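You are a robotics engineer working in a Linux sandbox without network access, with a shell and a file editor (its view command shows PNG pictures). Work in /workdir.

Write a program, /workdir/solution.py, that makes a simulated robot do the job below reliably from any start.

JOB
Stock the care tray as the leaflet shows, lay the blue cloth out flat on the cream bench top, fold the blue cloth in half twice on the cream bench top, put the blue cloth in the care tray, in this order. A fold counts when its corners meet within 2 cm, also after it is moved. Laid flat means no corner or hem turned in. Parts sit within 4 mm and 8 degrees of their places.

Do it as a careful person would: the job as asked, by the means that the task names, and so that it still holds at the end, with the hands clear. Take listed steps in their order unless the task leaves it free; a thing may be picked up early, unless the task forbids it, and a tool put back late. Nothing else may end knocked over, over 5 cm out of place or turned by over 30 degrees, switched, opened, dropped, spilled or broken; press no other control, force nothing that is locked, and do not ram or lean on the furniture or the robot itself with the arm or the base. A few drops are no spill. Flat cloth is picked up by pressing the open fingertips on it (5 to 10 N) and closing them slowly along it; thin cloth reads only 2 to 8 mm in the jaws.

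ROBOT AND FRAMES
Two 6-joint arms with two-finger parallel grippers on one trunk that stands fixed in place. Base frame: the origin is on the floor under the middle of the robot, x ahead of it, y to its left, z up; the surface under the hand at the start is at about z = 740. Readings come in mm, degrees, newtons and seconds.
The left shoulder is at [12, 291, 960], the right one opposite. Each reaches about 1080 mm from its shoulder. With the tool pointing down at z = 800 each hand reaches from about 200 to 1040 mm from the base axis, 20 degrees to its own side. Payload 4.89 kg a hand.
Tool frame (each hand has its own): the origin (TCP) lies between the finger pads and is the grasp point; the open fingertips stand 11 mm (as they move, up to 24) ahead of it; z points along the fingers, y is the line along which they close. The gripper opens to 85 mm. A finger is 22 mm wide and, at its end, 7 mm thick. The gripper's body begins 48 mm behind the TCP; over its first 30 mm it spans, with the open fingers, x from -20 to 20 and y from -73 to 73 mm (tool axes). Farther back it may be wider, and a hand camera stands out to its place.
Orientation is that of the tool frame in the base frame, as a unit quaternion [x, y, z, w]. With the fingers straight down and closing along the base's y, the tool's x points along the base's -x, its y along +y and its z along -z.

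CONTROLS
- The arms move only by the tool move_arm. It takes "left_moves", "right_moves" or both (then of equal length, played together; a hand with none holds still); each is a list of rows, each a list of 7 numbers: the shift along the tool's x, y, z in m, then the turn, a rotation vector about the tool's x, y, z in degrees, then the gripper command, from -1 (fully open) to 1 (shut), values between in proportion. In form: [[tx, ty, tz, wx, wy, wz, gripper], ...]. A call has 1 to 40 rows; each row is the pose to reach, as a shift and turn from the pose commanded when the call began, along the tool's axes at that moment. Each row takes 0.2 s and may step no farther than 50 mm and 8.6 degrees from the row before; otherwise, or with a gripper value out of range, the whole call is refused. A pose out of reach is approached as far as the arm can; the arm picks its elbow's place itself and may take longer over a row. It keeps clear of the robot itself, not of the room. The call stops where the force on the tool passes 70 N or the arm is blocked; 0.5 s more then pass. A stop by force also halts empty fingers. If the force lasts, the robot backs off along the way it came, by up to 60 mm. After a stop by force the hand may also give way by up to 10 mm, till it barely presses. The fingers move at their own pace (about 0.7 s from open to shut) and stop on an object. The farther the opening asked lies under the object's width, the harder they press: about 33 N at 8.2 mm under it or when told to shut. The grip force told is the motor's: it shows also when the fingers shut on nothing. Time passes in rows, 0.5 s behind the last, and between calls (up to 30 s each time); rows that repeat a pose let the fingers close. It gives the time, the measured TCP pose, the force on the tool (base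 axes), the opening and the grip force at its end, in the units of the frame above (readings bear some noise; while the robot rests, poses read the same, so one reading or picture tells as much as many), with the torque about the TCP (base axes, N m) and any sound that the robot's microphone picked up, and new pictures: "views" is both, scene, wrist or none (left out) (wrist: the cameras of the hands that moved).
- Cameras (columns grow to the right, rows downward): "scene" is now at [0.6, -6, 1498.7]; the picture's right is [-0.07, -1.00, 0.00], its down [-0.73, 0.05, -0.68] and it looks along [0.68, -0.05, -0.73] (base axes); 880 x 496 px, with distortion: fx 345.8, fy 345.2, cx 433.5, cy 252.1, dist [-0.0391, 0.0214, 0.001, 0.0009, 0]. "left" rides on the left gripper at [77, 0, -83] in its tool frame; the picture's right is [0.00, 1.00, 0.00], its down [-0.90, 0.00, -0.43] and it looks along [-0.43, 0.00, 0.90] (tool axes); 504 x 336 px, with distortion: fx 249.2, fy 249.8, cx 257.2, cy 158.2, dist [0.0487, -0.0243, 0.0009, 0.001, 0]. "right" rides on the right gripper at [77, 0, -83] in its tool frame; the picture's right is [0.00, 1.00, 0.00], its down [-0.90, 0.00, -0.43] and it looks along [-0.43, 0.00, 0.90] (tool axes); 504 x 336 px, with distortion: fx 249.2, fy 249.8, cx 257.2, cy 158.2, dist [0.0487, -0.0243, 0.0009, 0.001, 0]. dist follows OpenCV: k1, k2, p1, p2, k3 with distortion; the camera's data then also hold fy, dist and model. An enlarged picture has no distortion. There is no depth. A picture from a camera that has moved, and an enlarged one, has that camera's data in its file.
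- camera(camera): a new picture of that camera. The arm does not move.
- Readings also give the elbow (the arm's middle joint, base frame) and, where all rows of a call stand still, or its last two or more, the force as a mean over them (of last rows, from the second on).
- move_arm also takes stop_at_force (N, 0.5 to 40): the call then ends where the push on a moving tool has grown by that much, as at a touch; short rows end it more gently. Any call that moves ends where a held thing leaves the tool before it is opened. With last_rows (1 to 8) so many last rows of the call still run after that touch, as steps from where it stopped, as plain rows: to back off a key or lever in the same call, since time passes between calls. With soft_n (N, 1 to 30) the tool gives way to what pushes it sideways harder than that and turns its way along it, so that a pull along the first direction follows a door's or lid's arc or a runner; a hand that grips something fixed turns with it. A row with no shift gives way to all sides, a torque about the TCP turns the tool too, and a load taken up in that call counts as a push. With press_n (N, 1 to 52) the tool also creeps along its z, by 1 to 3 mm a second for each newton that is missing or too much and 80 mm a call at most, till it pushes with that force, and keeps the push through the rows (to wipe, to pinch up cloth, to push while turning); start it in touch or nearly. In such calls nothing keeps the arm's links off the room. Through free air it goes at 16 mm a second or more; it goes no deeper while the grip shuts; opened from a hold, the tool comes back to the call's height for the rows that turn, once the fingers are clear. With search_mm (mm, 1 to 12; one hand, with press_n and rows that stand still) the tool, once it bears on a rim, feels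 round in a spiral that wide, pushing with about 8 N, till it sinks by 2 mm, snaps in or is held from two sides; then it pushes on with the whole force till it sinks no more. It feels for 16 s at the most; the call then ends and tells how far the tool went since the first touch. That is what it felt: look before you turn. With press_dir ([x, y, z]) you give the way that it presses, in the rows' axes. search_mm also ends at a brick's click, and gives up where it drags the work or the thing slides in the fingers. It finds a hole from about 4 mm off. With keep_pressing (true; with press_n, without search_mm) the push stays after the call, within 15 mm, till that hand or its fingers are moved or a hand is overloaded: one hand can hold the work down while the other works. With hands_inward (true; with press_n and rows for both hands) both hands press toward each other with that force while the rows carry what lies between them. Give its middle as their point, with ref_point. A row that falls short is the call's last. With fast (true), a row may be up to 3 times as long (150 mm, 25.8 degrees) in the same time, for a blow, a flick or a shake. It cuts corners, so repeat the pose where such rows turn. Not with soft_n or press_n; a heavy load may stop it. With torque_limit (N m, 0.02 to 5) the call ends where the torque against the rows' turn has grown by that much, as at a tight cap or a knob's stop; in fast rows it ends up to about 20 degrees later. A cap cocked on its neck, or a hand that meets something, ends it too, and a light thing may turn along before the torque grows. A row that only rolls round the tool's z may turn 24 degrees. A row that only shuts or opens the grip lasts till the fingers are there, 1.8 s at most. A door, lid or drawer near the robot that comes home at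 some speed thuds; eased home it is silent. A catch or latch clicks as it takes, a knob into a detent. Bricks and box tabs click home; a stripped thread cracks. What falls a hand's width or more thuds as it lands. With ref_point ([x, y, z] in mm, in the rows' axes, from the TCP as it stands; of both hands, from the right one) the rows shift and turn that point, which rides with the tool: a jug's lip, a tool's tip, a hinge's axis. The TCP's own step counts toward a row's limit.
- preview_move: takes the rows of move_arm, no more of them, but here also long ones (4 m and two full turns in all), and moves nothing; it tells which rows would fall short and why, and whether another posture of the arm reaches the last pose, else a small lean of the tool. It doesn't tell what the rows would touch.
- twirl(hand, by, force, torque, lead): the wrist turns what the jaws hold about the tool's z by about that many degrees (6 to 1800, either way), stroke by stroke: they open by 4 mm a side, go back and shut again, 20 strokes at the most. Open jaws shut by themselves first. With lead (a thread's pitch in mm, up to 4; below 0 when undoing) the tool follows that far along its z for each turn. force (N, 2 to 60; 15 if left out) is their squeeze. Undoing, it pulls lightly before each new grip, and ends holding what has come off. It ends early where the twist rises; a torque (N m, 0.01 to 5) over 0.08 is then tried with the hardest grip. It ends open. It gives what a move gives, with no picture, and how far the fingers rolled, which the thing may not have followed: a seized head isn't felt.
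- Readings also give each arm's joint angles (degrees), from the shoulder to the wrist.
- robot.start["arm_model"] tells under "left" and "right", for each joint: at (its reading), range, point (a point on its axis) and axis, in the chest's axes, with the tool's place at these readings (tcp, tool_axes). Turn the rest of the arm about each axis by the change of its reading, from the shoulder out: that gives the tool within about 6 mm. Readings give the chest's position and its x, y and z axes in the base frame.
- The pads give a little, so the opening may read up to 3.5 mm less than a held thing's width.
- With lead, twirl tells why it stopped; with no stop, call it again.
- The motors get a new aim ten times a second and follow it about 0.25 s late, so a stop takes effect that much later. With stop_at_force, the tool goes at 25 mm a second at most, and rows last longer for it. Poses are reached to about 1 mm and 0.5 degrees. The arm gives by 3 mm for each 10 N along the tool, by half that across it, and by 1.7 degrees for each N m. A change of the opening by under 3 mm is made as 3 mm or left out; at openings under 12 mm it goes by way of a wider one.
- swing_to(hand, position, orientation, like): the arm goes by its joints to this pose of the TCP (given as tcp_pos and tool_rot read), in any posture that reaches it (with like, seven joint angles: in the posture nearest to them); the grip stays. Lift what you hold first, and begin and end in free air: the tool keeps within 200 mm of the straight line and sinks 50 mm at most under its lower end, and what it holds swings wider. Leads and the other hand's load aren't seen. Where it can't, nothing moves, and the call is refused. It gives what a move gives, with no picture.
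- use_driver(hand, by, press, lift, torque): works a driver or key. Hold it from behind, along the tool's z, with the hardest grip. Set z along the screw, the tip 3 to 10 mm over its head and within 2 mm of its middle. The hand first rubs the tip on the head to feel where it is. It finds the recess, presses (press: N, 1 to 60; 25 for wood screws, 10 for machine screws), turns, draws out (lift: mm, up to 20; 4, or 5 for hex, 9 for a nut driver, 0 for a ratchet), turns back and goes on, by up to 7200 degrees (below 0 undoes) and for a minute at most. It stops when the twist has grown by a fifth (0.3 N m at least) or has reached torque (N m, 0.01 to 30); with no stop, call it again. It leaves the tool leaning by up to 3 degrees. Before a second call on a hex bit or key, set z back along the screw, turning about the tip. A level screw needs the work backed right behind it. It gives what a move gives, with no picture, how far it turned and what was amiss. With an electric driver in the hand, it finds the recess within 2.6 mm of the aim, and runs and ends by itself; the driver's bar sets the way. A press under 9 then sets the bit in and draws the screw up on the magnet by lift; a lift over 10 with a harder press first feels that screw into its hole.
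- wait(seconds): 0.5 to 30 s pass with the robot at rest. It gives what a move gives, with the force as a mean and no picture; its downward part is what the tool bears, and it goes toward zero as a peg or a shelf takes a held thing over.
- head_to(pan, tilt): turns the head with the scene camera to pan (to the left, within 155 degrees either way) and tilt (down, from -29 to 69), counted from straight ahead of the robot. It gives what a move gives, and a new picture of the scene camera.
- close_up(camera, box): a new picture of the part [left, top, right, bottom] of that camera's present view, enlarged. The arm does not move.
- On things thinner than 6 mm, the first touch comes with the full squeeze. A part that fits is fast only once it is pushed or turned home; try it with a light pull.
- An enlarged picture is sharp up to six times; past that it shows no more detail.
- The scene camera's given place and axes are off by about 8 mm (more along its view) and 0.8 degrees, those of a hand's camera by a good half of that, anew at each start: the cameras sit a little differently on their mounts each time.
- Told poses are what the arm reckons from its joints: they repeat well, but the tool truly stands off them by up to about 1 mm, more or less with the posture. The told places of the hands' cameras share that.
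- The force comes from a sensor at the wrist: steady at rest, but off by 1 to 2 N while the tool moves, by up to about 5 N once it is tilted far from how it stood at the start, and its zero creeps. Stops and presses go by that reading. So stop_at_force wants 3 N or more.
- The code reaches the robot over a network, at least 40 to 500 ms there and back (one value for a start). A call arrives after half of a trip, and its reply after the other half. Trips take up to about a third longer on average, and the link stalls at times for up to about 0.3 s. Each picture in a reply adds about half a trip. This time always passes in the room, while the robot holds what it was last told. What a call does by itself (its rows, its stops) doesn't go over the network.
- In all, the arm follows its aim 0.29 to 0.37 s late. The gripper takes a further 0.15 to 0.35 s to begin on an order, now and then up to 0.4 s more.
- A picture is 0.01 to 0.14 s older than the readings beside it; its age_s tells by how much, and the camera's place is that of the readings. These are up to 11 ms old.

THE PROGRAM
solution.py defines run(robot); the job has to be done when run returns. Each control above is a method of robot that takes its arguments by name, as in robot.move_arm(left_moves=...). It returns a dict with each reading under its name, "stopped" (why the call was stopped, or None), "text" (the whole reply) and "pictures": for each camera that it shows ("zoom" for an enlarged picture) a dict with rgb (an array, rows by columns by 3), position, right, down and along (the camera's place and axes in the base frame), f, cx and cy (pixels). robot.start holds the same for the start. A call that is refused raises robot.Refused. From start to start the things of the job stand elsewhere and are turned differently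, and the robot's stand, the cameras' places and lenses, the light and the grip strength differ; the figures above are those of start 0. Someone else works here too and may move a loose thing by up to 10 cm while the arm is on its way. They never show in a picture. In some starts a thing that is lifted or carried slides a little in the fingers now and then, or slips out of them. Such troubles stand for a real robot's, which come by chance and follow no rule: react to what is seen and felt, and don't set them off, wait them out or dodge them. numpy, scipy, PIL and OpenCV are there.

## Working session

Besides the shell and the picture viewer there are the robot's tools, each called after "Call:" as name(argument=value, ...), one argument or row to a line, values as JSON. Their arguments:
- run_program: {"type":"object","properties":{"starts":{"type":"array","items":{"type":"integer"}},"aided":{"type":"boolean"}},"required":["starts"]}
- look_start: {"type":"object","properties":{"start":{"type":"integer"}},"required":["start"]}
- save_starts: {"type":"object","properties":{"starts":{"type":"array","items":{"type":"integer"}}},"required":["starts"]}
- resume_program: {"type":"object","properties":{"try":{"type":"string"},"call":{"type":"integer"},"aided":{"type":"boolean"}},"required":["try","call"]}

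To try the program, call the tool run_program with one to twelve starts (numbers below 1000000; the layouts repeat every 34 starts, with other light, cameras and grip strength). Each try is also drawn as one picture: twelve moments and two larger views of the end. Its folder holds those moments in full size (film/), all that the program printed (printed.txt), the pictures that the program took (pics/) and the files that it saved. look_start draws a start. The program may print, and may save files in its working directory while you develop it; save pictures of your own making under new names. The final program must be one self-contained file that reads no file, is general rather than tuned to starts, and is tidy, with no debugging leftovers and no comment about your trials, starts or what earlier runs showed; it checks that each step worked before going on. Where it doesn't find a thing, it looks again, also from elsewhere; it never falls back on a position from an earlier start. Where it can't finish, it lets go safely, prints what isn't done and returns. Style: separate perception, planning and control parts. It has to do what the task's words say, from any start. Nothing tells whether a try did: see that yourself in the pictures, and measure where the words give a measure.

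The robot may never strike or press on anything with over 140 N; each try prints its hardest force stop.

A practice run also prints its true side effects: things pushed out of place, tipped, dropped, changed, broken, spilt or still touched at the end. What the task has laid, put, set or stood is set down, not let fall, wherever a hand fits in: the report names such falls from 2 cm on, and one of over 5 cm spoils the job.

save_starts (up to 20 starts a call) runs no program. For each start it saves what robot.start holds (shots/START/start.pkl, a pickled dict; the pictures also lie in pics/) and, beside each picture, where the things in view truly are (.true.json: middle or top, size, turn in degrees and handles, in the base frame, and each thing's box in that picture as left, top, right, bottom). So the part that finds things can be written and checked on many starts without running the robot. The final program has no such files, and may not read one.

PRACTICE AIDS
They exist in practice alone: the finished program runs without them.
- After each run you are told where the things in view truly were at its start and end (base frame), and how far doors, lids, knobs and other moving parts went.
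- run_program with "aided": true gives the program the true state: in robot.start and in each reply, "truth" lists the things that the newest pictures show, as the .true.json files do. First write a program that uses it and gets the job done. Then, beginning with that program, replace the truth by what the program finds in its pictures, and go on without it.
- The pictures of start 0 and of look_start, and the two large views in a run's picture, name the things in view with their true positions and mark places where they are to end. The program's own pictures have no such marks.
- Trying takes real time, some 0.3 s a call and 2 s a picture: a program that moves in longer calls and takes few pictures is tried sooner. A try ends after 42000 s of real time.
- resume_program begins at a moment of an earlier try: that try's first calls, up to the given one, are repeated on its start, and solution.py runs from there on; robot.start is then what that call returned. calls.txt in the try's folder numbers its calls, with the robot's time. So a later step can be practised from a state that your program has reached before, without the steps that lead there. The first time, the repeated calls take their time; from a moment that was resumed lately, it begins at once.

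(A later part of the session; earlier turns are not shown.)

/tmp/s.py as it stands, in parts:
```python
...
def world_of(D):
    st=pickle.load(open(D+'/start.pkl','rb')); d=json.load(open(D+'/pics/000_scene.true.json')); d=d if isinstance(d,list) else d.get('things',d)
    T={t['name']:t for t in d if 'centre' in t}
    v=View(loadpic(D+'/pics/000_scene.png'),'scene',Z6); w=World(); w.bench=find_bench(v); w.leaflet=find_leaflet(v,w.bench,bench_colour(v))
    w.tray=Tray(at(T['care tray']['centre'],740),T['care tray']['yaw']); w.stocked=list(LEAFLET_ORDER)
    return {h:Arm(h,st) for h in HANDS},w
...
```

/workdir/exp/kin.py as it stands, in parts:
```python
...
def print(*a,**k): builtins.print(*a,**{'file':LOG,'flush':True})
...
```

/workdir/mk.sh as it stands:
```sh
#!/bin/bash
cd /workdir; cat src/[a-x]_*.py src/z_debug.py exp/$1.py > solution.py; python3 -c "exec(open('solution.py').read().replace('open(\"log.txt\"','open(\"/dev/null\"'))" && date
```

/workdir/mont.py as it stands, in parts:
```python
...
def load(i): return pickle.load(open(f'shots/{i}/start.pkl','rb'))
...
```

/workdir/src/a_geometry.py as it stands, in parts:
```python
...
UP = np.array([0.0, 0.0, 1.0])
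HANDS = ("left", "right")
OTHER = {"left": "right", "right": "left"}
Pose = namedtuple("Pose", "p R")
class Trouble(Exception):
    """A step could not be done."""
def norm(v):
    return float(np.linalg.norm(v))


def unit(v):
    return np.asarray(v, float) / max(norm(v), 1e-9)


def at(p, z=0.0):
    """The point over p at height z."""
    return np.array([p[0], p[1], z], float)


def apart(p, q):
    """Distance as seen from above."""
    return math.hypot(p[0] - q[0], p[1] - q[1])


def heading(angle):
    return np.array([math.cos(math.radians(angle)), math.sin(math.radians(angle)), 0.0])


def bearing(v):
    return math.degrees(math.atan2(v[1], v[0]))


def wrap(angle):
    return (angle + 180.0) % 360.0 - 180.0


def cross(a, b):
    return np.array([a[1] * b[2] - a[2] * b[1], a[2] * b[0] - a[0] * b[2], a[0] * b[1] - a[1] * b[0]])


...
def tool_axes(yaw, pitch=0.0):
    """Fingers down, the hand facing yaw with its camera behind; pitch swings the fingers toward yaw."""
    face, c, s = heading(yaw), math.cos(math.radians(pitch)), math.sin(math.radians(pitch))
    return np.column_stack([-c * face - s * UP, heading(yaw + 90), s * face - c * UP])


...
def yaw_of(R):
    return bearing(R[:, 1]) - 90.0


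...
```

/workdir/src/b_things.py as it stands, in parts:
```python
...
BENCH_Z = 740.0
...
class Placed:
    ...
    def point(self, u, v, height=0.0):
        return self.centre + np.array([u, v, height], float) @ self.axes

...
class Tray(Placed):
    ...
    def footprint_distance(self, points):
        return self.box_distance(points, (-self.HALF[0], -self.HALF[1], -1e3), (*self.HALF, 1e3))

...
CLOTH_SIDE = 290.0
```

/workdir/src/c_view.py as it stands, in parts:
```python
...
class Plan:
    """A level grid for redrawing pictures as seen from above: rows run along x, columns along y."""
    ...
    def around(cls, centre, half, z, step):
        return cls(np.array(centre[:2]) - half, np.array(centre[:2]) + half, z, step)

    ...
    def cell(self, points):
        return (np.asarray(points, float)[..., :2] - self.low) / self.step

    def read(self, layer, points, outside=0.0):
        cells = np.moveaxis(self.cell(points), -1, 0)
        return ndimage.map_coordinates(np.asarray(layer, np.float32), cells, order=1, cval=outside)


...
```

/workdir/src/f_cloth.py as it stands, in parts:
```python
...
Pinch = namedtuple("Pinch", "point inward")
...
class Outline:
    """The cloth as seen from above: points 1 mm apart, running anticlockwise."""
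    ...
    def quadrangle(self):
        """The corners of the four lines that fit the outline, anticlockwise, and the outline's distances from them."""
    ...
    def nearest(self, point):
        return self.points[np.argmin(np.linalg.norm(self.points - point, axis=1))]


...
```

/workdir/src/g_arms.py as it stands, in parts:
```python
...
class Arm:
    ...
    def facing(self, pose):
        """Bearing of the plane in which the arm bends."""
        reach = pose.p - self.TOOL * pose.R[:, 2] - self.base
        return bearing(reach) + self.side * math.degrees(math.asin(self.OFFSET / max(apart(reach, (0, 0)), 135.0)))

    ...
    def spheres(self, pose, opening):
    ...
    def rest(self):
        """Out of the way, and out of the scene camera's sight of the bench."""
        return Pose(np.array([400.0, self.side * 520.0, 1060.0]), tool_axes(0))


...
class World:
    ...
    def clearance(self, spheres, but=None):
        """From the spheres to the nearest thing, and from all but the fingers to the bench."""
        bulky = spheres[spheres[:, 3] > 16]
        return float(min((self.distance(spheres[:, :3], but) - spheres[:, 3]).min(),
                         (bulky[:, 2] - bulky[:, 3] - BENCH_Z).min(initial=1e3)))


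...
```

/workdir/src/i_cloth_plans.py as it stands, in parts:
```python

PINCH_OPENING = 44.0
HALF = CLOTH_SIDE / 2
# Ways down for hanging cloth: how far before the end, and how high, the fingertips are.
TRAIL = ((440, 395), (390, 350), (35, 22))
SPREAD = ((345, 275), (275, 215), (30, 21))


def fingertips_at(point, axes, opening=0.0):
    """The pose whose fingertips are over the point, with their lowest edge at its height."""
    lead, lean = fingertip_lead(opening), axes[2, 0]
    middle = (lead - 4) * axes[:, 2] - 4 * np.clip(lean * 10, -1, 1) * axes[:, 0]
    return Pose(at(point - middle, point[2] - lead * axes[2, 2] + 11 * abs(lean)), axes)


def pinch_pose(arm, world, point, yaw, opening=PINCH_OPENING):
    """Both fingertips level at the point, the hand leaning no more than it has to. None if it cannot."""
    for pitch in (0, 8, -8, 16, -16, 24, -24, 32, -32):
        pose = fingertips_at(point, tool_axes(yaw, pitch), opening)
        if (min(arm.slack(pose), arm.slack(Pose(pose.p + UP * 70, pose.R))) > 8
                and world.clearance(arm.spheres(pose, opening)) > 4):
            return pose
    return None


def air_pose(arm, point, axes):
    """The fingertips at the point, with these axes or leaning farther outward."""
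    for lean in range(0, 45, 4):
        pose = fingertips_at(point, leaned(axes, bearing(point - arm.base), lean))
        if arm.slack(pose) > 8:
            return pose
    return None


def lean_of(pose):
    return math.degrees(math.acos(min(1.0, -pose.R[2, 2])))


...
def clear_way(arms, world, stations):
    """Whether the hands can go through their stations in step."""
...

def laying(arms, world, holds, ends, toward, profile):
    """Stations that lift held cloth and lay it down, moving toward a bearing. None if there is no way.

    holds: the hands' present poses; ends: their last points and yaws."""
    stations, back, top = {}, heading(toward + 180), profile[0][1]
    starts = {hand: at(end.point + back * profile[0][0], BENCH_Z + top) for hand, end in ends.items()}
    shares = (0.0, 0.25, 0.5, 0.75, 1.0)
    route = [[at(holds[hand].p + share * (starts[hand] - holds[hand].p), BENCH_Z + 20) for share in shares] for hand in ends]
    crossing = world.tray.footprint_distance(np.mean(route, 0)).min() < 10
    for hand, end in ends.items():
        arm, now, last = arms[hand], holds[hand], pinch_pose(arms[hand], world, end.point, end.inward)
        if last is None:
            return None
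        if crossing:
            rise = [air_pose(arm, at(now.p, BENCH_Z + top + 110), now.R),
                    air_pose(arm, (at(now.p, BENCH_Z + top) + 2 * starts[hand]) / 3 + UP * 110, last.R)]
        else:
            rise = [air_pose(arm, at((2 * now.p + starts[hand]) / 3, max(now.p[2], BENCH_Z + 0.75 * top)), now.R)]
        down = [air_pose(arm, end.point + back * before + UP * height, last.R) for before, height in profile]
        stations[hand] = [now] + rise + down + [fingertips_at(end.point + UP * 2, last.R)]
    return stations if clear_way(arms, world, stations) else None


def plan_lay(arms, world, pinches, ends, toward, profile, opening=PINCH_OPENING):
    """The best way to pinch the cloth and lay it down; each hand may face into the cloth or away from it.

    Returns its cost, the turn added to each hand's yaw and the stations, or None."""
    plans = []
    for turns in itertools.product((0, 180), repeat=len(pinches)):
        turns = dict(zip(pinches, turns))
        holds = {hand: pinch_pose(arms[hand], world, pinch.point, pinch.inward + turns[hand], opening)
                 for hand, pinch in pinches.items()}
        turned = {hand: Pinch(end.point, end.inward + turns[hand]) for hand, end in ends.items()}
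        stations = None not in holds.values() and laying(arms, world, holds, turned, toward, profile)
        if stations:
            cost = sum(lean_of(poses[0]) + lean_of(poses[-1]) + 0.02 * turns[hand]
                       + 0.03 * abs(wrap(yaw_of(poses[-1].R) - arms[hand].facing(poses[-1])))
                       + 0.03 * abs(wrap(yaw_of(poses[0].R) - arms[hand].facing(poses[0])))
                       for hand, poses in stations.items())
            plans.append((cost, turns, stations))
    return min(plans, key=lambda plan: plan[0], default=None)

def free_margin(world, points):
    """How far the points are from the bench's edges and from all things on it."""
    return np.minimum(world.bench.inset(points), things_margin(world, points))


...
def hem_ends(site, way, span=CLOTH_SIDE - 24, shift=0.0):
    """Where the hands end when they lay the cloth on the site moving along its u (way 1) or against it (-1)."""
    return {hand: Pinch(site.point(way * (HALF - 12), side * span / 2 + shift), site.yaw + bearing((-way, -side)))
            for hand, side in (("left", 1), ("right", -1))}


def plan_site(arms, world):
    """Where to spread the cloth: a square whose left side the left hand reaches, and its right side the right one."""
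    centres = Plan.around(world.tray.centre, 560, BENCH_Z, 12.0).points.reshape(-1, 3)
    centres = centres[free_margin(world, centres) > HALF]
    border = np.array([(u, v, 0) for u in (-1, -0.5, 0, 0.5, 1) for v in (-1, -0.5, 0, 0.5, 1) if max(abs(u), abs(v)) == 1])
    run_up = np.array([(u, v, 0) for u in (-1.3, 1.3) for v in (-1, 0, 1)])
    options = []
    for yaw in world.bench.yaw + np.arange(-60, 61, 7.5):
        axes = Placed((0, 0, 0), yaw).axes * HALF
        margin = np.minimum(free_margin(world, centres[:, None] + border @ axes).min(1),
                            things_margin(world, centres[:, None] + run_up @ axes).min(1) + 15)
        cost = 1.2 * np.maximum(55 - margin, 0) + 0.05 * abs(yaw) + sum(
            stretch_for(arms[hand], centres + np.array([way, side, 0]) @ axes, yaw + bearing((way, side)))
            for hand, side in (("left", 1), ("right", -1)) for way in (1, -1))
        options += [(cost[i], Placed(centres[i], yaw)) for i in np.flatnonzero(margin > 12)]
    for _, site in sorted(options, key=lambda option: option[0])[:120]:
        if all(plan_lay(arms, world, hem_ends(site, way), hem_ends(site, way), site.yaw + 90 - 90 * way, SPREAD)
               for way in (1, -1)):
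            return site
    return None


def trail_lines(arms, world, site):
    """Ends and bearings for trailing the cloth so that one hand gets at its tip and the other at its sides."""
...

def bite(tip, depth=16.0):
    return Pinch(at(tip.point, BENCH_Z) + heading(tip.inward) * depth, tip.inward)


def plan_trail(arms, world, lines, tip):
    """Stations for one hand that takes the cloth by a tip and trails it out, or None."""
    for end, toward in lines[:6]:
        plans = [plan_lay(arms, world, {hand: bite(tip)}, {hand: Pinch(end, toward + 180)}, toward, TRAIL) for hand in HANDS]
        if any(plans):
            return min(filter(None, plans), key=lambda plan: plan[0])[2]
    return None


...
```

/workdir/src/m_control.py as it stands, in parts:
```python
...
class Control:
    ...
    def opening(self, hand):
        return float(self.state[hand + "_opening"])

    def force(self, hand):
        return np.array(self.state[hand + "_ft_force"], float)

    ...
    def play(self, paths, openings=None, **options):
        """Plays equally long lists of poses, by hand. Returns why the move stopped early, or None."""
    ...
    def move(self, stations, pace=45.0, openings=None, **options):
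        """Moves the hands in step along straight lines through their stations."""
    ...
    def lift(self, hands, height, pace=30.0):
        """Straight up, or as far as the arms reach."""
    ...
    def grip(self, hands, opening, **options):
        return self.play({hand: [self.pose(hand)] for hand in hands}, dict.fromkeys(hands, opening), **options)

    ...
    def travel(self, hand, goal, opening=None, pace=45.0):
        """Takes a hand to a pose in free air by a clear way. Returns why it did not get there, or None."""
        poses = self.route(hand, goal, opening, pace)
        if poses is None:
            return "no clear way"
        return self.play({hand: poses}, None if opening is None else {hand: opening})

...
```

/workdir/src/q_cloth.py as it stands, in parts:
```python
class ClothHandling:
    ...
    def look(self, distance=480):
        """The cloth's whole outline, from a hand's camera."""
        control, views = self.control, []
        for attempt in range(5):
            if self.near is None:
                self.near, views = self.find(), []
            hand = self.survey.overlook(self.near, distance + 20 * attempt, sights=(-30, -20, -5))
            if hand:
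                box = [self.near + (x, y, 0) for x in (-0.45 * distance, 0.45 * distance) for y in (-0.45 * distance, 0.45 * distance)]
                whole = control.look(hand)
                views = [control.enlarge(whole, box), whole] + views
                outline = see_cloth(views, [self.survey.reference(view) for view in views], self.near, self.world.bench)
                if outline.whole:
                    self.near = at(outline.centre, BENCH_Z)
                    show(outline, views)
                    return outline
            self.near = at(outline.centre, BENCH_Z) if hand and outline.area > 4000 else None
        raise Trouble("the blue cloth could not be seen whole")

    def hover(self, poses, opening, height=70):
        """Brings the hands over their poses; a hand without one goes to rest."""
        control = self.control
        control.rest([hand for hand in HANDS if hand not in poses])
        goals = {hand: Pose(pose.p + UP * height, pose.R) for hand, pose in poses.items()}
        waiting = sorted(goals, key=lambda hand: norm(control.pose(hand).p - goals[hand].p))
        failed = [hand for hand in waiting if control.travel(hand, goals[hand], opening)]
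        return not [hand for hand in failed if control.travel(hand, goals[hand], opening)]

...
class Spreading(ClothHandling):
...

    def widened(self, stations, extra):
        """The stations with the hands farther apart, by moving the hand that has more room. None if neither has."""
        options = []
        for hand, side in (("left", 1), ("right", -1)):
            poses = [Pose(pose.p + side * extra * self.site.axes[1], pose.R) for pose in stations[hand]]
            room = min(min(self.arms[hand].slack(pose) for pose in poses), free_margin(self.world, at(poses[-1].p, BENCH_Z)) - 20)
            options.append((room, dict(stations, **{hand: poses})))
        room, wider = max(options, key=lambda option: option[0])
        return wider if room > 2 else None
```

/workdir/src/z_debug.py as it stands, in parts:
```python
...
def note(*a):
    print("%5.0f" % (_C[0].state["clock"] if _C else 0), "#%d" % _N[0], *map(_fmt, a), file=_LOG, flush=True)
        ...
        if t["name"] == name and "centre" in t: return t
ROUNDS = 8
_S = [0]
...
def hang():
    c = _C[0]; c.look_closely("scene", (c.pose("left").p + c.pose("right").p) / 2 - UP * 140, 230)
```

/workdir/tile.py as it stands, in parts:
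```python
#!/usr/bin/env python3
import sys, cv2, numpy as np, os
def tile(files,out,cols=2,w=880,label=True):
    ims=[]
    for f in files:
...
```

View /workdir/v/b.png

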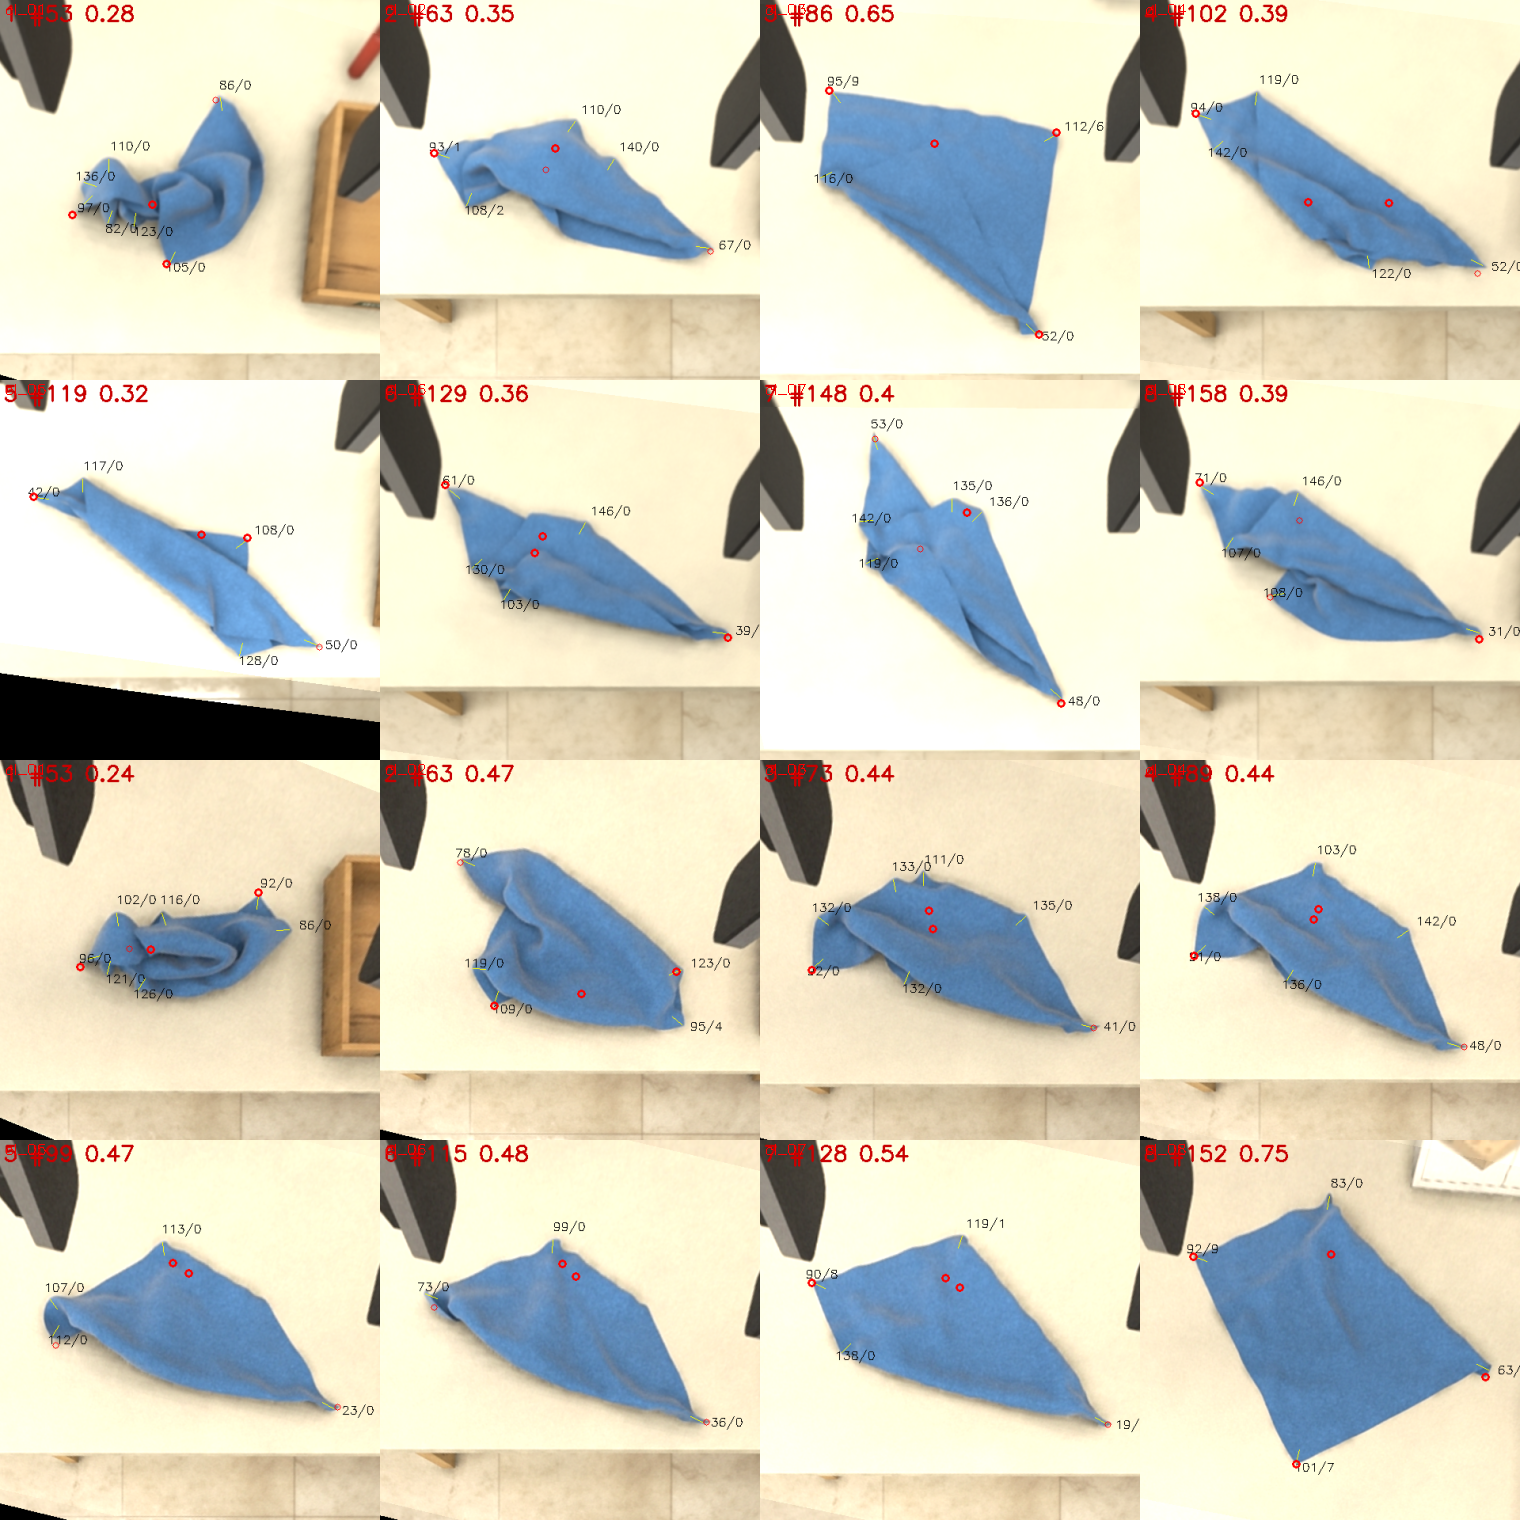

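View /workdir/v/a.png

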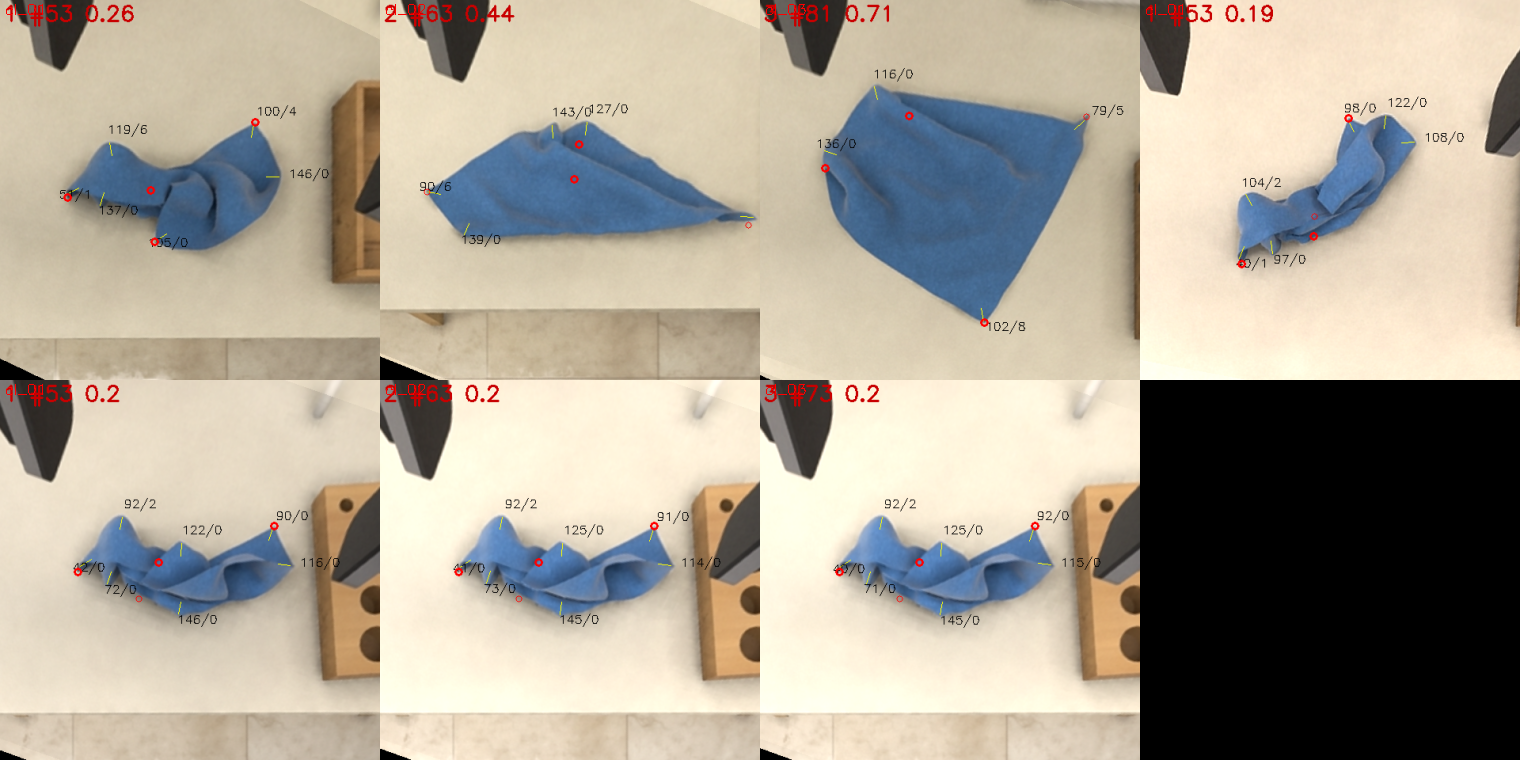

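```bash
cd /workdir && tail -22 runs/018_start1/log.txt | cut -c1-150 | head -12; sed -n 84,97p runs/018_start1/calls.txt | cut -c1-200; ls runs/018_start1/film; python3 tile.py v/a.png 3 500 $(ls runs/018_start1/film/*.* | tail -6)
```

```text
  104 #67 pinched ((left 3.20 5.00 0.00) (right 2.00 19.1 0.00))
  108 #68    tension 0 256.8 0.00 3.20 2.00
  109 #69    tension 6 256.8 2.33 3.20 2.00
  126 #81 TRUE 0.71 [[765.,326.,744.],[831.,220.,741.],[830.,-4.,748.],[570.,125.,742.]]
  126 #81 quad 0.75 (274.6 295.5 299.0 166.2) (342.2 381.9) 22.8 (10.3 17.5 8.88 30.1)
  126 #81 SPREAD (([571.7,126.3,742.] 102.0 0.88) ([824.6,-1.3,742.] 79.1 0.52)) 283.2 (-1 {'left': 0, 'right': 0})
  134 #84 touch ([0.2,0.2,0.5] [-0.1,0.,0.1])
  137 #85 pinched ((left 1.60 18.9 0.00) (right 2.00 20.7 0.00))
  171 #97 Traceback (most recent call last):
  File "solution.py", line 2144, in run
    Spreading(control, survey).run()
    ~~~~~~~~~~~~~~~~~~~~~~~~~~~~~~^^
84 134.3 s move_arm
85 137.1 s move_arm
86 142.3 s move_arm
87 144.5 s move_arm
88 145.4 s move_arm
89 149.2 s move_arm
90 159.5 s move_arm
91 161.1 s move_arm
92 162.5 s move_arm
93 166.6 s move_arm
94 167.7 s head_to
95 171.2 s move_arm
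96 171.2 s camera
97 171.3 s close_up
00_0s.png
01_8s.png
02_19s.png
03_38s.png
04_53s.png
05_55s.png
06_72s.png
07_83s.png
08_104s.png
09_124s.png
10_142s.png
11_171s.png
```

View /workdir/v/a.png

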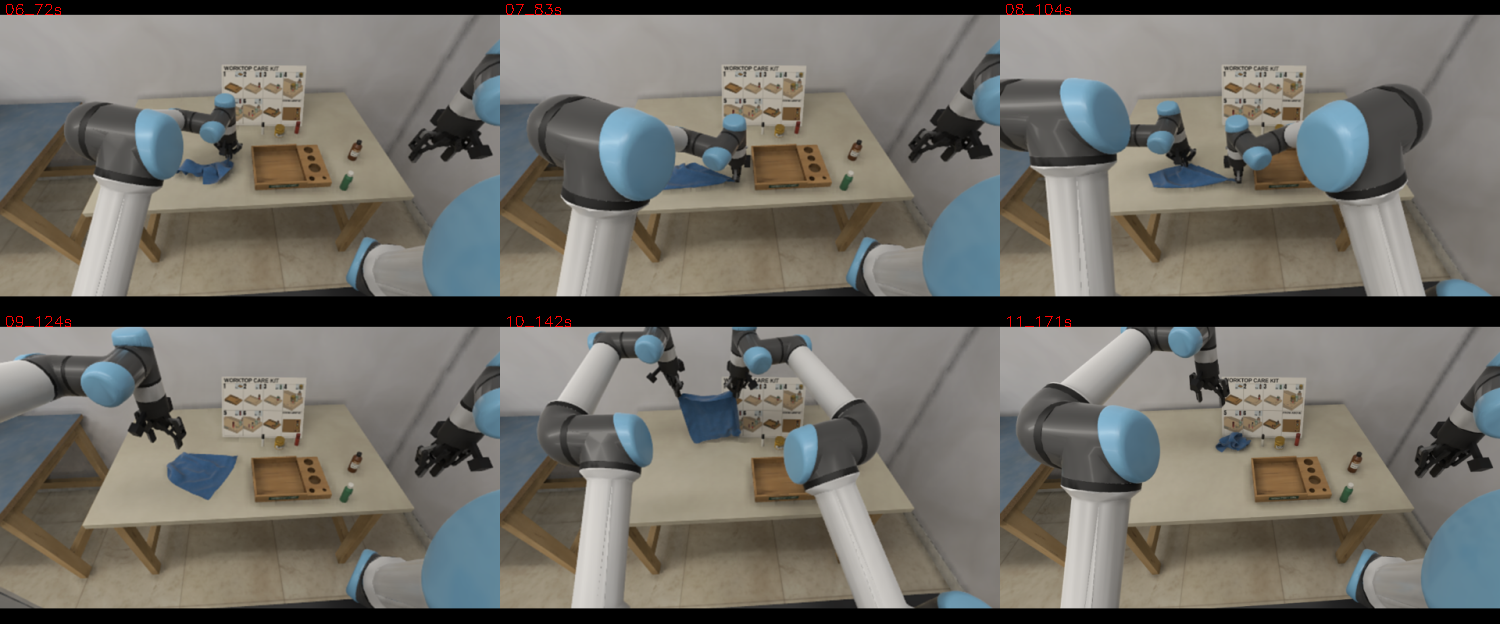

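```bash
cd /workdir; for d in runs/018_start*; do ls -l --time-style=full-iso $d/cl_0*.png $d/cal.pkl | awk '{printf "%s ", substr($7,1,8)}'; echo; done; ls runs/018_start1/pics | tail -8; grep -n "_check\|def pinchR" -A8 exp/kin.py | head -40
```

```text
12:29:58 12:30:10 12:31:57 12:34:13 
12:29:53 12:30:04 
12:29:59 
12:29:59 12:30:10 12:31:43 12:34:02 12:35:44 12:38:32 12:39:59 12:42:40 12:43:43 
12:30:03 12:30:13 12:30:32 12:30:49 12:31:13 12:31:38 12:32:02 12:32:27 12:32:48 
12:30:05 12:30:16 12:32:13 12:33:52 12:35:55 12:37:21 12:39:10 12:40:23 12:42:51 
097_zoom.json
097_zoom.png
113_scene.json
113_scene.png
115_left.json
115_left.png
116_zoom.json
116_zoom.png
88:def pinchR(b,P,w=40,force=6):
89-    for h in P: b.g[h]=gcmd(w)
90-    follow(b,{h:[(P[h][0]+[0,0,50],P[h][1])] for h in P},step=45)
91-    follow(b,{h:[(P[h][0]+[0,0,-1],P[h][1])] for h in P},step=20)
92-    b.play({h:[(b.p(h),b.R(h),g) for g in [b.g[h]]*2+[1.0]] for h in P},press_n=force)
93-def near(y,c): return (y-c+180)%360-180+c
94-def pairposes(pr,pl,t=0,gap=0):
95-    a=ang(np.asarray(pl)-np.asarray(pr)); out={}
96-    for h,p,y in(('right',pr,a),('left',pl,a+180)):ls: cannot access 'runs/018_start3/cl_0*.png': No such file or directory
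```

```bash
cd /workdir && cp -r src /tmp/src_018 && python3 - <<'E'
s=open('src/i_cloth_plans.py').read()
a=s.index('def pinch_pose'); b=s.index('def air_pose')
s=s[:a]+'''def pinch_pose(arm, world, point, yaw, opening=PINCH_OPENING, pitches=UPRIGHT):
    """Both fingertips level at the point, with the first of the pitches that the arm allows. None if none does."""
    for pitch in pitches:
        pose = fingertips_at(point, tool_axes(yaw, pitch), opening)
        if (min(arm.slack(pose), arm.slack(Pose(pose.p + UP * 50, pose.R))) > 8
                and world.clearance(arm.spheres(pose, opening)) > 4):
            return pose
    return None


'''+s[b:]
s=s.replace('''PINCH_OPENING = 44.0
HALF = CLOTH_SIDE / 2
# Ways down for hanging cloth: how far before the end, and how high, the fingertips are.
TRAIL = ((440, 395), (390, 350), (35, 22))
SPREAD = ((345, 275), (275, 215), (30, 21))
''','''PINCH_OPENING = 44.0
HALF = CLOTH_SIDE / 2
UPRIGHT = (0, 8, -8, 16, -16, 24, -24, 32, -32)

# How cloth is moved. profile: its way down, as how far before the end and how high the fingertips are;
# twists: by how much a hand's yaw may differ from the best one; pitches: those that a hand may take.
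Style = namedtuple("Style", "profile opening twists pitches")
TRAIL = Style(((440, 395), (390, 350), (35, 22)), 48.0, (0, 30, -30, 60, -60, 90), UPRIGHT)
SPREAD = Style(((345, 275), (275, 215), (30, 21)), PINCH_OPENING, (0, 20, -20, 45, -45, 70, -70), UPRIGHT)
''')
a=s.index('def laying'); b=s.index('def free_margin')
s=s[:a]+'''def laying(arms, world, holds, ends, toward, profile):
    """Stations that lift held cloth and lay it down, moving toward a bearing. None if there is no way.

    holds: the hands' present poses; ends: the last places of their fingertips, with their axes there."""
    stations, back, top = {}, heading(toward + 180), profile[0][1]
    starts = {hand: at(end.p + back * profile[0][0], BENCH_Z + top) for hand, end in ends.items()}
    route = np.mean([np.linspace(holds[hand].p, starts[hand], 5) for hand in ends], 0)
    crossing = world.tray.footprint_distance(route).min() < 10
    for hand, end in ends.items():
        arm, now = arms[hand], holds[hand]
        if crossing:
            rise = [air_pose(arm, at(now.p, BENCH_Z + top + 110), now.R),
                    air_pose(arm, at(now.p + 2 * starts[hand], 3 * (BENCH_Z + top + 110)) / 3, end.R)]
        else:
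            rise = [air_pose(arm, at((2 * now.p + starts[hand]) / 3, max(now.p[2], BENCH_Z + 0.75 * top)), now.R)]
        down = [air_pose(arm, end.p + back * before + UP * height, end.R) for before, height in profile]
        stations[hand] = [now] + rise + down + [fingertips_at(end.p + UP * 2, end.R)]
    return stations if clear_way(arms, world, stations) else None


def strain(arm, pose):
    return lean_of(pose) + 0.03 * abs(wrap(yaw_of(pose.R) - arm.facing(pose)))


def hand_ways(arm, world, pinch, end, style):
    """Costs, pinching poses and ends for one hand, the best first; it may face into the cloth or away from it."""
    ways = []
    for twist, turn in itertools.product(style.twists, (0, 180)):
        hold = pinch_pose(arm, world, pinch.point, pinch.inward + twist + turn, style.opening, style.pitches)
        for slip in style.twists if hold else ():
            last = pinch_pose(arm, world, end.point, end.inward + twist + turn + slip, style.opening, style.pitches)
            if last:
                cost = strain(arm, hold) + strain(arm, last) + 0.6 * (abs(twist) + abs(slip)) + 0.02 * turn
                ways.append((cost, hold, Pose(end.point, last.R)))
                break
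    return sorted(ways, key=lambda way: way[0])[:4]


def plan_lay(arms, world, pinches, ends, toward, style):
    """The best way to pinch the cloth and lay it down: its cost and the hands' stations, or None."""
    ways = itertools.product(*(hand_ways(arms[hand], world, pinches[hand], ends[hand], style) for hand in pinches))
    for chosen in sorted(ways, key=lambda chosen: sum(way[0] for way in chosen)):
        costs, holds, lasts = (dict(zip(pinches, each)) for each in zip(*chosen))
        stations = laying(arms, world, holds, lasts, toward, style.profile)
        if stations:
            return sum(costs.values()), stations
    return None


'''+s[b:]
s=s.replace('''        if all(plan_lay(arms, world, hem_ends(site, way), hem_ends(site, way), site.yaw + 90 - 90 * way, SPREAD)
               for way in (1, -1)):''','''        if all(plan_lay(arms, world, hem_ends(site, way), hem_ends(site, way), site.yaw + 90 - 90 * way,
                        SPREAD._replace(twists=(0,))) for way in (1, -1)):''')
a=s.index('def plan_trail')
s=s[:a]+'''def plan_trail(arms, world, lines, pinch):
    """Stations for one hand that pinches the cloth and trails it out, or None."""
    for end, toward in lines[:6]:
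        plans = [plan_lay(arms, world, {hand: pinch}, {hand: Pinch(end, toward + 180)}, toward, TRAIL) for hand in HANDS]
        if any(plans):
            return min(filter(None, plans), key=lambda plan: plan[0])[1]
    return None


def plan_trail_on(arms, world, lines, hand, now):
    """Stations for a hand that holds the cloth already, or None."""
    for (end, toward), twist in itertools.product(lines, (0, 45, -45, 90, -90, 180)):
        last = pinch_pose(arms[hand], world, end, yaw_of(now.R) + twist)
        stations = last and laying(arms, world, {hand: now}, {hand: Pose(end, last.R)}, toward, TRAIL.profile)
        if stations:
            return stations
    return None


def plan_spread(arms, world, site, outline, tips):
    """Stations for both hands that take the cloth by two tips and lay it on the site, the same face up. Or None."""
    plans = []
    for left, right in (tips, tips[::-1]):
        across = left.point - right.point
        way = 1 if cross(across, outline.centre - right.point)[2] > 0 else -1
        pinches = {"left": bite(left), "right": bite(right)}
        ends = hem_ends(site, way, min(apart(pinches["left"].point, pinches["right"].point) - 6, CLOTH_SIDE))
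        turn = abs(wrap(bearing(across) - site.yaw - 90))
        plan = turn < 125 and plan_lay(arms, world, pinches, ends, site.yaw + 90 - 90 * way, SPREAD)
        if plan:
            plans.append((plan[0] + 0.1 * turn, plan[1]))
    return min(plans, key=lambda plan: plan[0])[1] if plans else None


# A place where the cloth was let go, and the belief that it is a corner.
Mark = namedtuple("Mark", "point belief")


def corner_beliefs(outline, marks):
    """For each tip, how likely it is a corner of the cloth, and whether the cloth was last held there."""
    beliefs = [max(np.interp(tip.angle, (70, 100, 112, 125, 148), (0.85, 0.7, 0.4, 0.15, 0.03)), tip.squareness)
               for tip in outline.tips]
    stale = [False] * len(beliefs)
    for mark in marks:
        distances = [apart(tip.point, mark.point) for tip in outline.tips]
        held, farthest = np.argmin(distances), np.argmax(distances)
        if distances[held] < 50:
            beliefs[held], stale[held] = max(mark.belief, outline.tips[held].squareness), True
        if len(marks) == 1:
            beliefs[farthest] = max(beliefs[farthest], 0.9)
            beliefs[held] = 0.95 if distances[farthest] > 340 else min(beliefs[held], 0.3)
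    return beliefs, stale


def choose_tips(outline, marks, missed, restart, rng):
    """What to take the cloth by next, the best first: two tips or one, each with the belief that it is a corner.

    missed: places where a pinch got nothing; restart: whether to let it hang from one tip in any case."""
    tips, (beliefs, stale) = outline.tips, corner_beliefs(outline, marks)
    heaped = outline.area < 0.3 * CLOTH_SIDE ** 2
    choices = [(0.1 * belief + 0.0002 * apart(tip.point, outline.centre) - 0.05 * stale[i], (i,))
               for i, (tip, belief) in enumerate(zip(tips, beliefs))]
    for i, j in () if heaped or restart else itertools.combinations(range(len(tips)), 2):
        span = apart(tips[i].point, tips[j].point)
        bulge = min(outline.bulge(tips[i], tips[j]), outline.bulge(tips[j], tips[i]))
        low, high = sorted((beliefs[i], beliefs[j]))
        hem = np.interp(span, (200, 270, 300, 320), (0.3, 1, 1, 0)) * np.interp(bulge, (12, 40), (1, 0.5))
        hem *= 0.7 + 0.3 * min(tips[i].squareness, tips[j].squareness)
        rough = np.interp(span, (170, 250, 340, 370), (0, 1, 1, 0)) * np.interp(bulge, (15, 60), (1, 0.8))
        choices.append((high * (low * hem + 0.25 * (1 - low) * rough) * (0.3 if stale[i] and stale[j] else 1), (i, j)))
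    ranked = sorted(choices, key=lambda choice: -choice[0] * rng.uniform(0.93, 1.07) * 0.3 ** sum(
        apart(tips[i].point, place) < 30 for i in choice[1] for place in missed))
    return [[(tips[i], beliefs[i]) for i in chosen] for merit, chosen in ranked if merit > 0]
'''
s=s.replace("def bite(tip, depth=16.0)","def bite(tip, depth=17.0)")
open('src/i_cloth_plans.py','w').write(s)

s=open('src/q_cloth.py').read()
s=s.replace("sights=(-30, -20, -5)","sights=(-18, -28, -5)")
a=s.index('    def hover')
s=s[:a]+'''    def hover(self, poses, opening, height=50):
        """Brings the hands over their poses; a hand without one goes to rest."""
        control = self.control
        control.rest([hand for hand in HANDS if hand not in poses])
        goals = {hand: Pose(pose.p + UP * height, pose.R) for hand, pose in poses.items()}
        for aside in (0, 90, 180):
            for hand in sorted(goals, key=lambda hand: norm(control.pose(hand).p - goals[hand].p)):
                back = unit(at(self.arms[hand].base - goals[hand].p)) + UP * 0.3
                control.travel(hand, Pose(goals[hand].p + aside * back, goals[hand].R), opening)
            stations = {hand: [control.pose(hand), goals[hand]] for hand in goals}
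            if (max(norm(first.p - last.p) for first, last in stations.values()) < 1.1 * aside + 5
                    and clear_way(self.arms, self.world, stations)):
                return not (aside and control.move({hand: [goal] for hand, goal in goals.items()}))
        return False

    def pinch(self, poses, opening, force=6):
        """Presses the open fingertips on the cloth and closes them. True if all hands have some of it."""
        control = self.control
        if not self.hover(poses, opening):
            return False
        control.move({hand: [Pose(pose.p + UP * 2, pose.R)] for hand, pose in poses.items()}, 18)
        control.play({hand: [control.pose(hand)] * 3 for hand in poses}, dict.fromkeys(poses, (opening, opening, 0.0)),
                     press_n=force)
        first = [(control.opening(hand), control.state[hand + "_grip_force"]) for hand in poses]
        control.play({hand: [Pose(control.pose(hand).p + UP * 4, control.pose(hand).R)] * 3 for hand in poses})
        note("pinched", first, [(hand, control.opening(hand), control.state[hand + "_grip_force"], lean_of(poses[hand])) for hand in poses])
        return self.holding(poses)

    def holding(self, hands):
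        return all(self.control.asked[hand] < 1 < self.control.opening(hand) + 0.1 for hand in hands)

    def release(self, hands, opening=36.0, force=None):
        """Opens the fingers and lifts them; pressing while they open smooths out what they have gathered."""
        control = self.control
        if force:
            control.play({hand: [control.pose(hand)] * 3 for hand in hands}, dict.fromkeys(hands, (0.0, 0.0, opening)),
                         press_n=force)
        else:
            control.grip(hands, opening)
        control.lift(hands, 60, 20)

    def follow(self, stations, pace=30.0):
        """Carries the cloth through the stations. False if a hand has lost it or was stopped."""
        stopped = self.control.move(stations, pace)
        if stopped or not self.holding(stations): note("LOST", [self.control.opening(hand) for hand in stations])
        return not stopped and self.holding(stations)


class Spreading(ClothHandling):
    """Lays the cloth out flat."""

    def run(self):
        self.world.heap = None
        self.site = plan_site(self.arms, self.world)
        if self.site is None:
            raise Trouble("there is no room to spread the cloth")
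        self.lines = trail_lines(self.arms, self.world, self.site)
        note("site", self.site.centre, self.site.yaw, self.lines[0])
        self.marks, self.missed, areas, rng = [], [], [], np.random.default_rng(0)
        for _ in range(ROUNDS):
            outline = self.look()
            if self.is_square(outline):
                return outline
            areas = areas + [outline.area] if len(self.marks) == 2 else []
            stuck = len(areas) >= 3 and areas[-1] < min(1.05 * max(areas[:-2]), 0.75 * CLOTH_SIDE ** 2)
            choices = choose_tips(outline, self.marks, self.missed, stuck, rng)
            if not any(self.spread(outline, choice) if len(choice) == 2 else self.trail(*choice[0]) for choice in choices):
                raise Trouble("the cloth is out of reach")
        raise Trouble("the cloth is not laid out flat")

    def is_square(self, outline):
        corners, misses = outline.quadrangle()
        if outline.area > 0.8 * CLOTH_SIDE ** 2: note("quad", outline.area / CLOTH_SIDE ** 2, [norm(corners[i] - corners[i - 1]) for i in range(4)],
             [norm(corners[i] - corners[i - 2]) for i in range(2)], misses.max(), [norm(outline.nearest(c) - c) for c in corners])
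        return outline.area > 0.95 * CLOTH_SIDE ** 2 and misses.max() < 8

    def take(self, stations, opening):
        """Pinches the cloth at the first stations. If that fails, notes where, and lets go."""
        control = self.control
        if self.pinch({hand: poses[0] for hand, poses in stations.items()}, opening):
            self.missed, self.marks = [], []
            return True
        self.missed += [poses[0].p for hand, poses in stations.items() if not self.holding([hand])]
        shut = [hand for hand in stations if control.asked[hand] < 1]
        if shut:
            self.release(shut, opening)
        return False

    def trail(self, tip, belief):
        """Takes the cloth by a tip and trails it out on the bench. False if there is no way to."""
        stations = plan_trail(self.arms, self.world, self.lines, bite(tip, 20))
        note("TRAIL", tip.point, tip.angle, belief, stations and list(stations))
        if stations and self.take(stations, TRAIL.opening):
            self.trail_along(stations, belief)
        return bool(stations)

    def trail_along(self, stations, belief):
        (hand, poses), = stations.items()
        laid = self.follow({hand: poses[1:-3]}) and self.follow({hand: poses[-3:]}, 25)
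        if not laid and self.holding([hand]):
            self.lower(hand)
        self.release([hand])
        self.marks = [Mark(at(poses[-1].p, BENCH_Z), belief)] if laid else []
        self.near = at(poses[-1].p + poses[-3].p, 2 * BENCH_Z) / 2 if laid else None

    def lower(self, hand):
        now = self.control.pose(hand)
        self.control.move({hand: [Pose(at(now.p, min(now.p[2], BENCH_Z + 50)), now.R)]}, 25, stop_at_force=15)

    def recover(self):
        """After a carry has gone wrong: one hand lets go, and the other trails out what it still holds."""
        control = self.control
        keeper = max(HANDS, key=lambda hand: self.holding([hand]))
        control.grip([OTHER[keeper]], PINCH_OPENING)
        control.lift([OTHER[keeper]], 60)
        control.rest([OTHER[keeper]])
        stations = self.holding([keeper]) and plan_trail_on(self.arms, self.world, self.lines, keeper, control.pose(keeper))
        note("RECOVER", keeper, bool(stations))
        if stations:
            self.trail_along(stations, 0.5)
        else:
            if self.holding([keeper]):
                self.lower(keeper)
            self.release([keeper])
            self.near, self.marks = None, []

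    def spread(self, outline, choice):
        """Takes the cloth by two tips, draws it taut and lays it on the site. False if there is no way to."""
        tips, beliefs = zip(*choice)
        stations = plan_spread(self.arms, self.world, self.site, outline, tips)
        note("SPREAD", [(tip.point[:2], tip.angle, belief) for tip, belief in choice], apart(tips[0].point, tips[1].point), bool(stations))
        if stations and self.take(stations, SPREAD.opening):
            down = (self.follow({hand: poses[1:-3] for hand, poses in stations.items()})
                    and self.stretch({hand: poses[-4:] for hand, poses in stations.items()}))
            if down and self.follow({hand: poses[1:] for hand, poses in down.items()}, 25):
                self.release(HANDS, 48.0, 5)
                self.near = self.site.centre
                for hand, poses in stations.items():
                    belief = min(choice, key=lambda each: apart(each[0].point, poses[0].p))[1]
                    self.marks.append(Mark(at(down[hand][-1].p, BENCH_Z), belief))
            else:
                self.recover()
        return bool(stations)

    def stretch(self, stations):
        """Parts the hands till the cloth pulls on them. Returns the stations for that span, or None if it is lost."""
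        control = self.control
        slack = control.force("right") - control.force("left")
        for _ in range(15):
            wider = self.widened(stations, 6)
            if not wider:
                break
            control.move({hand: poses[:1] * 2 for hand, poses in wider.items()})
            tension = (control.force("right") - control.force("left") - slack) @ self.site.axes[1] / 2
            if not self.holding(HANDS):
                return None
            if tension < 1.5:
                stations = wider
            if tension > 0.6:
                break
        note("   tension", _, apart(stations["left"][-1].p, stations["right"][-1].p), tension if wider else None, control.opening("left"), control.opening("right"))
        hang()
        return stations

'''+s[s.index('    def widened'):]
open('src/q_cloth.py','w').write(s)
E
sed -i 's/^ROUNDS = 8/ROUNDS = 10/' src/z_debug.py; cat /tmp/lib.py; cat /tmp/s.py | head -40; ./mk.sh c1
```

```text
import sys,pickle,glob,json,time; sys.path.insert(0,'/workdir')
for f in sorted(glob.glob('/workdir/src/[a-y]_*.py')): exec(open(f).read())
from tile import tile
np.set_printoptions(precision=2,suppress=True,linewidth=170)
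Z6=np.zeros(6)
def loadpic(png):
    d=json.load(open(png[:-4]+'.json')); d={k:(np.array(v) if isinstance(v,list) else v) for k,v in d.items()}; d['rgb']=cv2.imread(png)[:,:,::-1]; return d
def note(*a): print(*[np.round(x,2) if isinstance(x,(float,np.ndarray,np.floating)) else x for x in a],end=' ')
def truth(n): return None
from cp import pics
exec(open('/tmp/lib.py').read())
note=lambda *a: None
def world_of(D):
    st=pickle.load(open(D+'/start.pkl','rb')); d=json.load(open(D+'/pics/000_scene.true.json')); d=d if isinstance(d,list) else d.get('things',d)
    T={t['name']:t for t in d if 'centre' in t}
    v=View(loadpic(D+'/pics/000_scene.png'),'scene',Z6); w=World(); w.bench=find_bench(v); w.leaflet=find_leaflet(v,w.bench,bench_colour(v))
    w.tray=Tray(at(T['care tray']['centre'],740),T['care tray']['yaw']); w.stocked=list(LEAFLET_ORDER)
    return {h:Arm(h,st) for h in HANDS},w
if __name__=='__main__':
  ims=[]
  for s in range(34):
    arms,w=world_of('shots/%d'%s); t=time.time(); site=plan_site(arms,w); t=time.time()-t
    im=np.full((200,300,3),255,np.uint8); P=lambda q:np.array([[150-(p[1]-100)/4.5,200-(p[0]-380)/4.5] for p in q]).astype(np.int32)
    cv2.polylines(im,[P([w.bench.point(u,v) for u,v in((0,-650),(0,650),(800,650),(800,-650))])],True,(0,0,0)); cv2.polylines(im,[P([w.tray.point(u,v) for u,v in((-155,-112),(-155,112),(155,112),(155,-112))])],True,(0,90,160))
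    cv2.polylines(im,[P([w.leaflet.point(0,-210),w.leaflet.point(0,210)])],False,(0,160,0)); txt='%d'%s
    if site:
        C=np.array([site.point(u*145,v*145) for u,v in((-1,-1),(-1,1),(1,1),(1,-1))]); cv2.polylines(im,[P(C)],True,(255,0,0)); cv2.line(im,*map(tuple,P(C[[0,3]])),(0,0,255),2)
        L=trail_lines(arms,w,site); e,tw=L[0]; cv2.arrowedLine(im,*map(tuple,P([e-heading(tw)*400,e])),(200,0,200))
        ls=[lean_of(p) for way in(1,-1) for ps in plan_lay(arms,w,hem_ends(site,way),hem_ends(site,way),site.yaw+90-90*way,SPREAD)[2].values() for p in ps[-1:]]
        txt+=' m%.0f lean%.0f t%.1f'%(free_margin(w,C).min(),max(ls),t)
    cv2.putText(im,txt,(3,14),0,0.5,(0,0,0)); ims.append(im)
  tile(ims,'v/a.png',7,270)
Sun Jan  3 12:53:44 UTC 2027
```

```bash
cd /workdir && sed -i 's/SPREAD)\[2\]/SPREAD)[1]/' /tmp/s.py && cat > /tmp/t1.py <<'E'
import sys; __name__='x'; exec(open('/tmp/s.py').read())
def outline_of(f):
    P=np.load(f); plan=Plan.around(P.mean(0),380,742,1.0); m=np.zeros(plan.points.shape[:2],np.uint8); cv2.fillPoly(m,[np.round(plan.cell(P)[:,::-1]).astype(np.int32)],1); return Outline(plan,m.astype(float))
if sys.argv[1:]:
 for s in sys.argv[2:]:
  arms,w=world_of('shots/%d'%(int(s)%34)); site=plan_site(arms,w); L=trail_lines(arms,w,site)
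  for f in sorted(glob.glob('runs/%s_start%s/cl_*.npy'%(sys.argv[1],s)))[:8]:
    o=outline_of(f); t=time.time(); ch=choose_tips(o,[],[],False,np.random.default_rng(0)); out=[]
    for c in ch[:4]:
        st=plan_spread(arms,w,site,o,[x[0] for x in c]) if len(c)==2 else plan_trail(arms,w,L,bite(c[0][0]))
        out.append(('+'.join('%d'%x[0].angle for x in c),bool(st)))
        if st: break
    print(s,f[-6:-4],out,'%.1f'%(time.time()-t))
E
python3 /tmp/t1.py 018 1 4 6
```

```text
1 01 [('52', True)] 0.0
1 02 [('20+128', True)] 0.1
1 03 [('81+102', True)] 0.2
4 01 [('88', True)] 0.0
4 02 [('68+111', True)] 0.1
4 03 [('113+96', True)] 0.1
4 04 [('95+123', True)] 0.1
4 05 [('50', True)] 0.0
4 06 [('38+105', True)] 0.1
4 07 [('48+121', True)] 0.1
4 08 [('32+109', True)] 0.1
6 01 [('88', True)] 0.0
6 02 [('95+109', True)] 0.1
6 03 [('42+132', True)] 0.1
6 04 [('50+105', True)] 0.1
6 05 [('23+115', True)] 0.1
6 06 [('98+39', True)] 0.1
6 07 [('20+119', True)] 0.1
6 08 [('93+103', True)] 0.1
```

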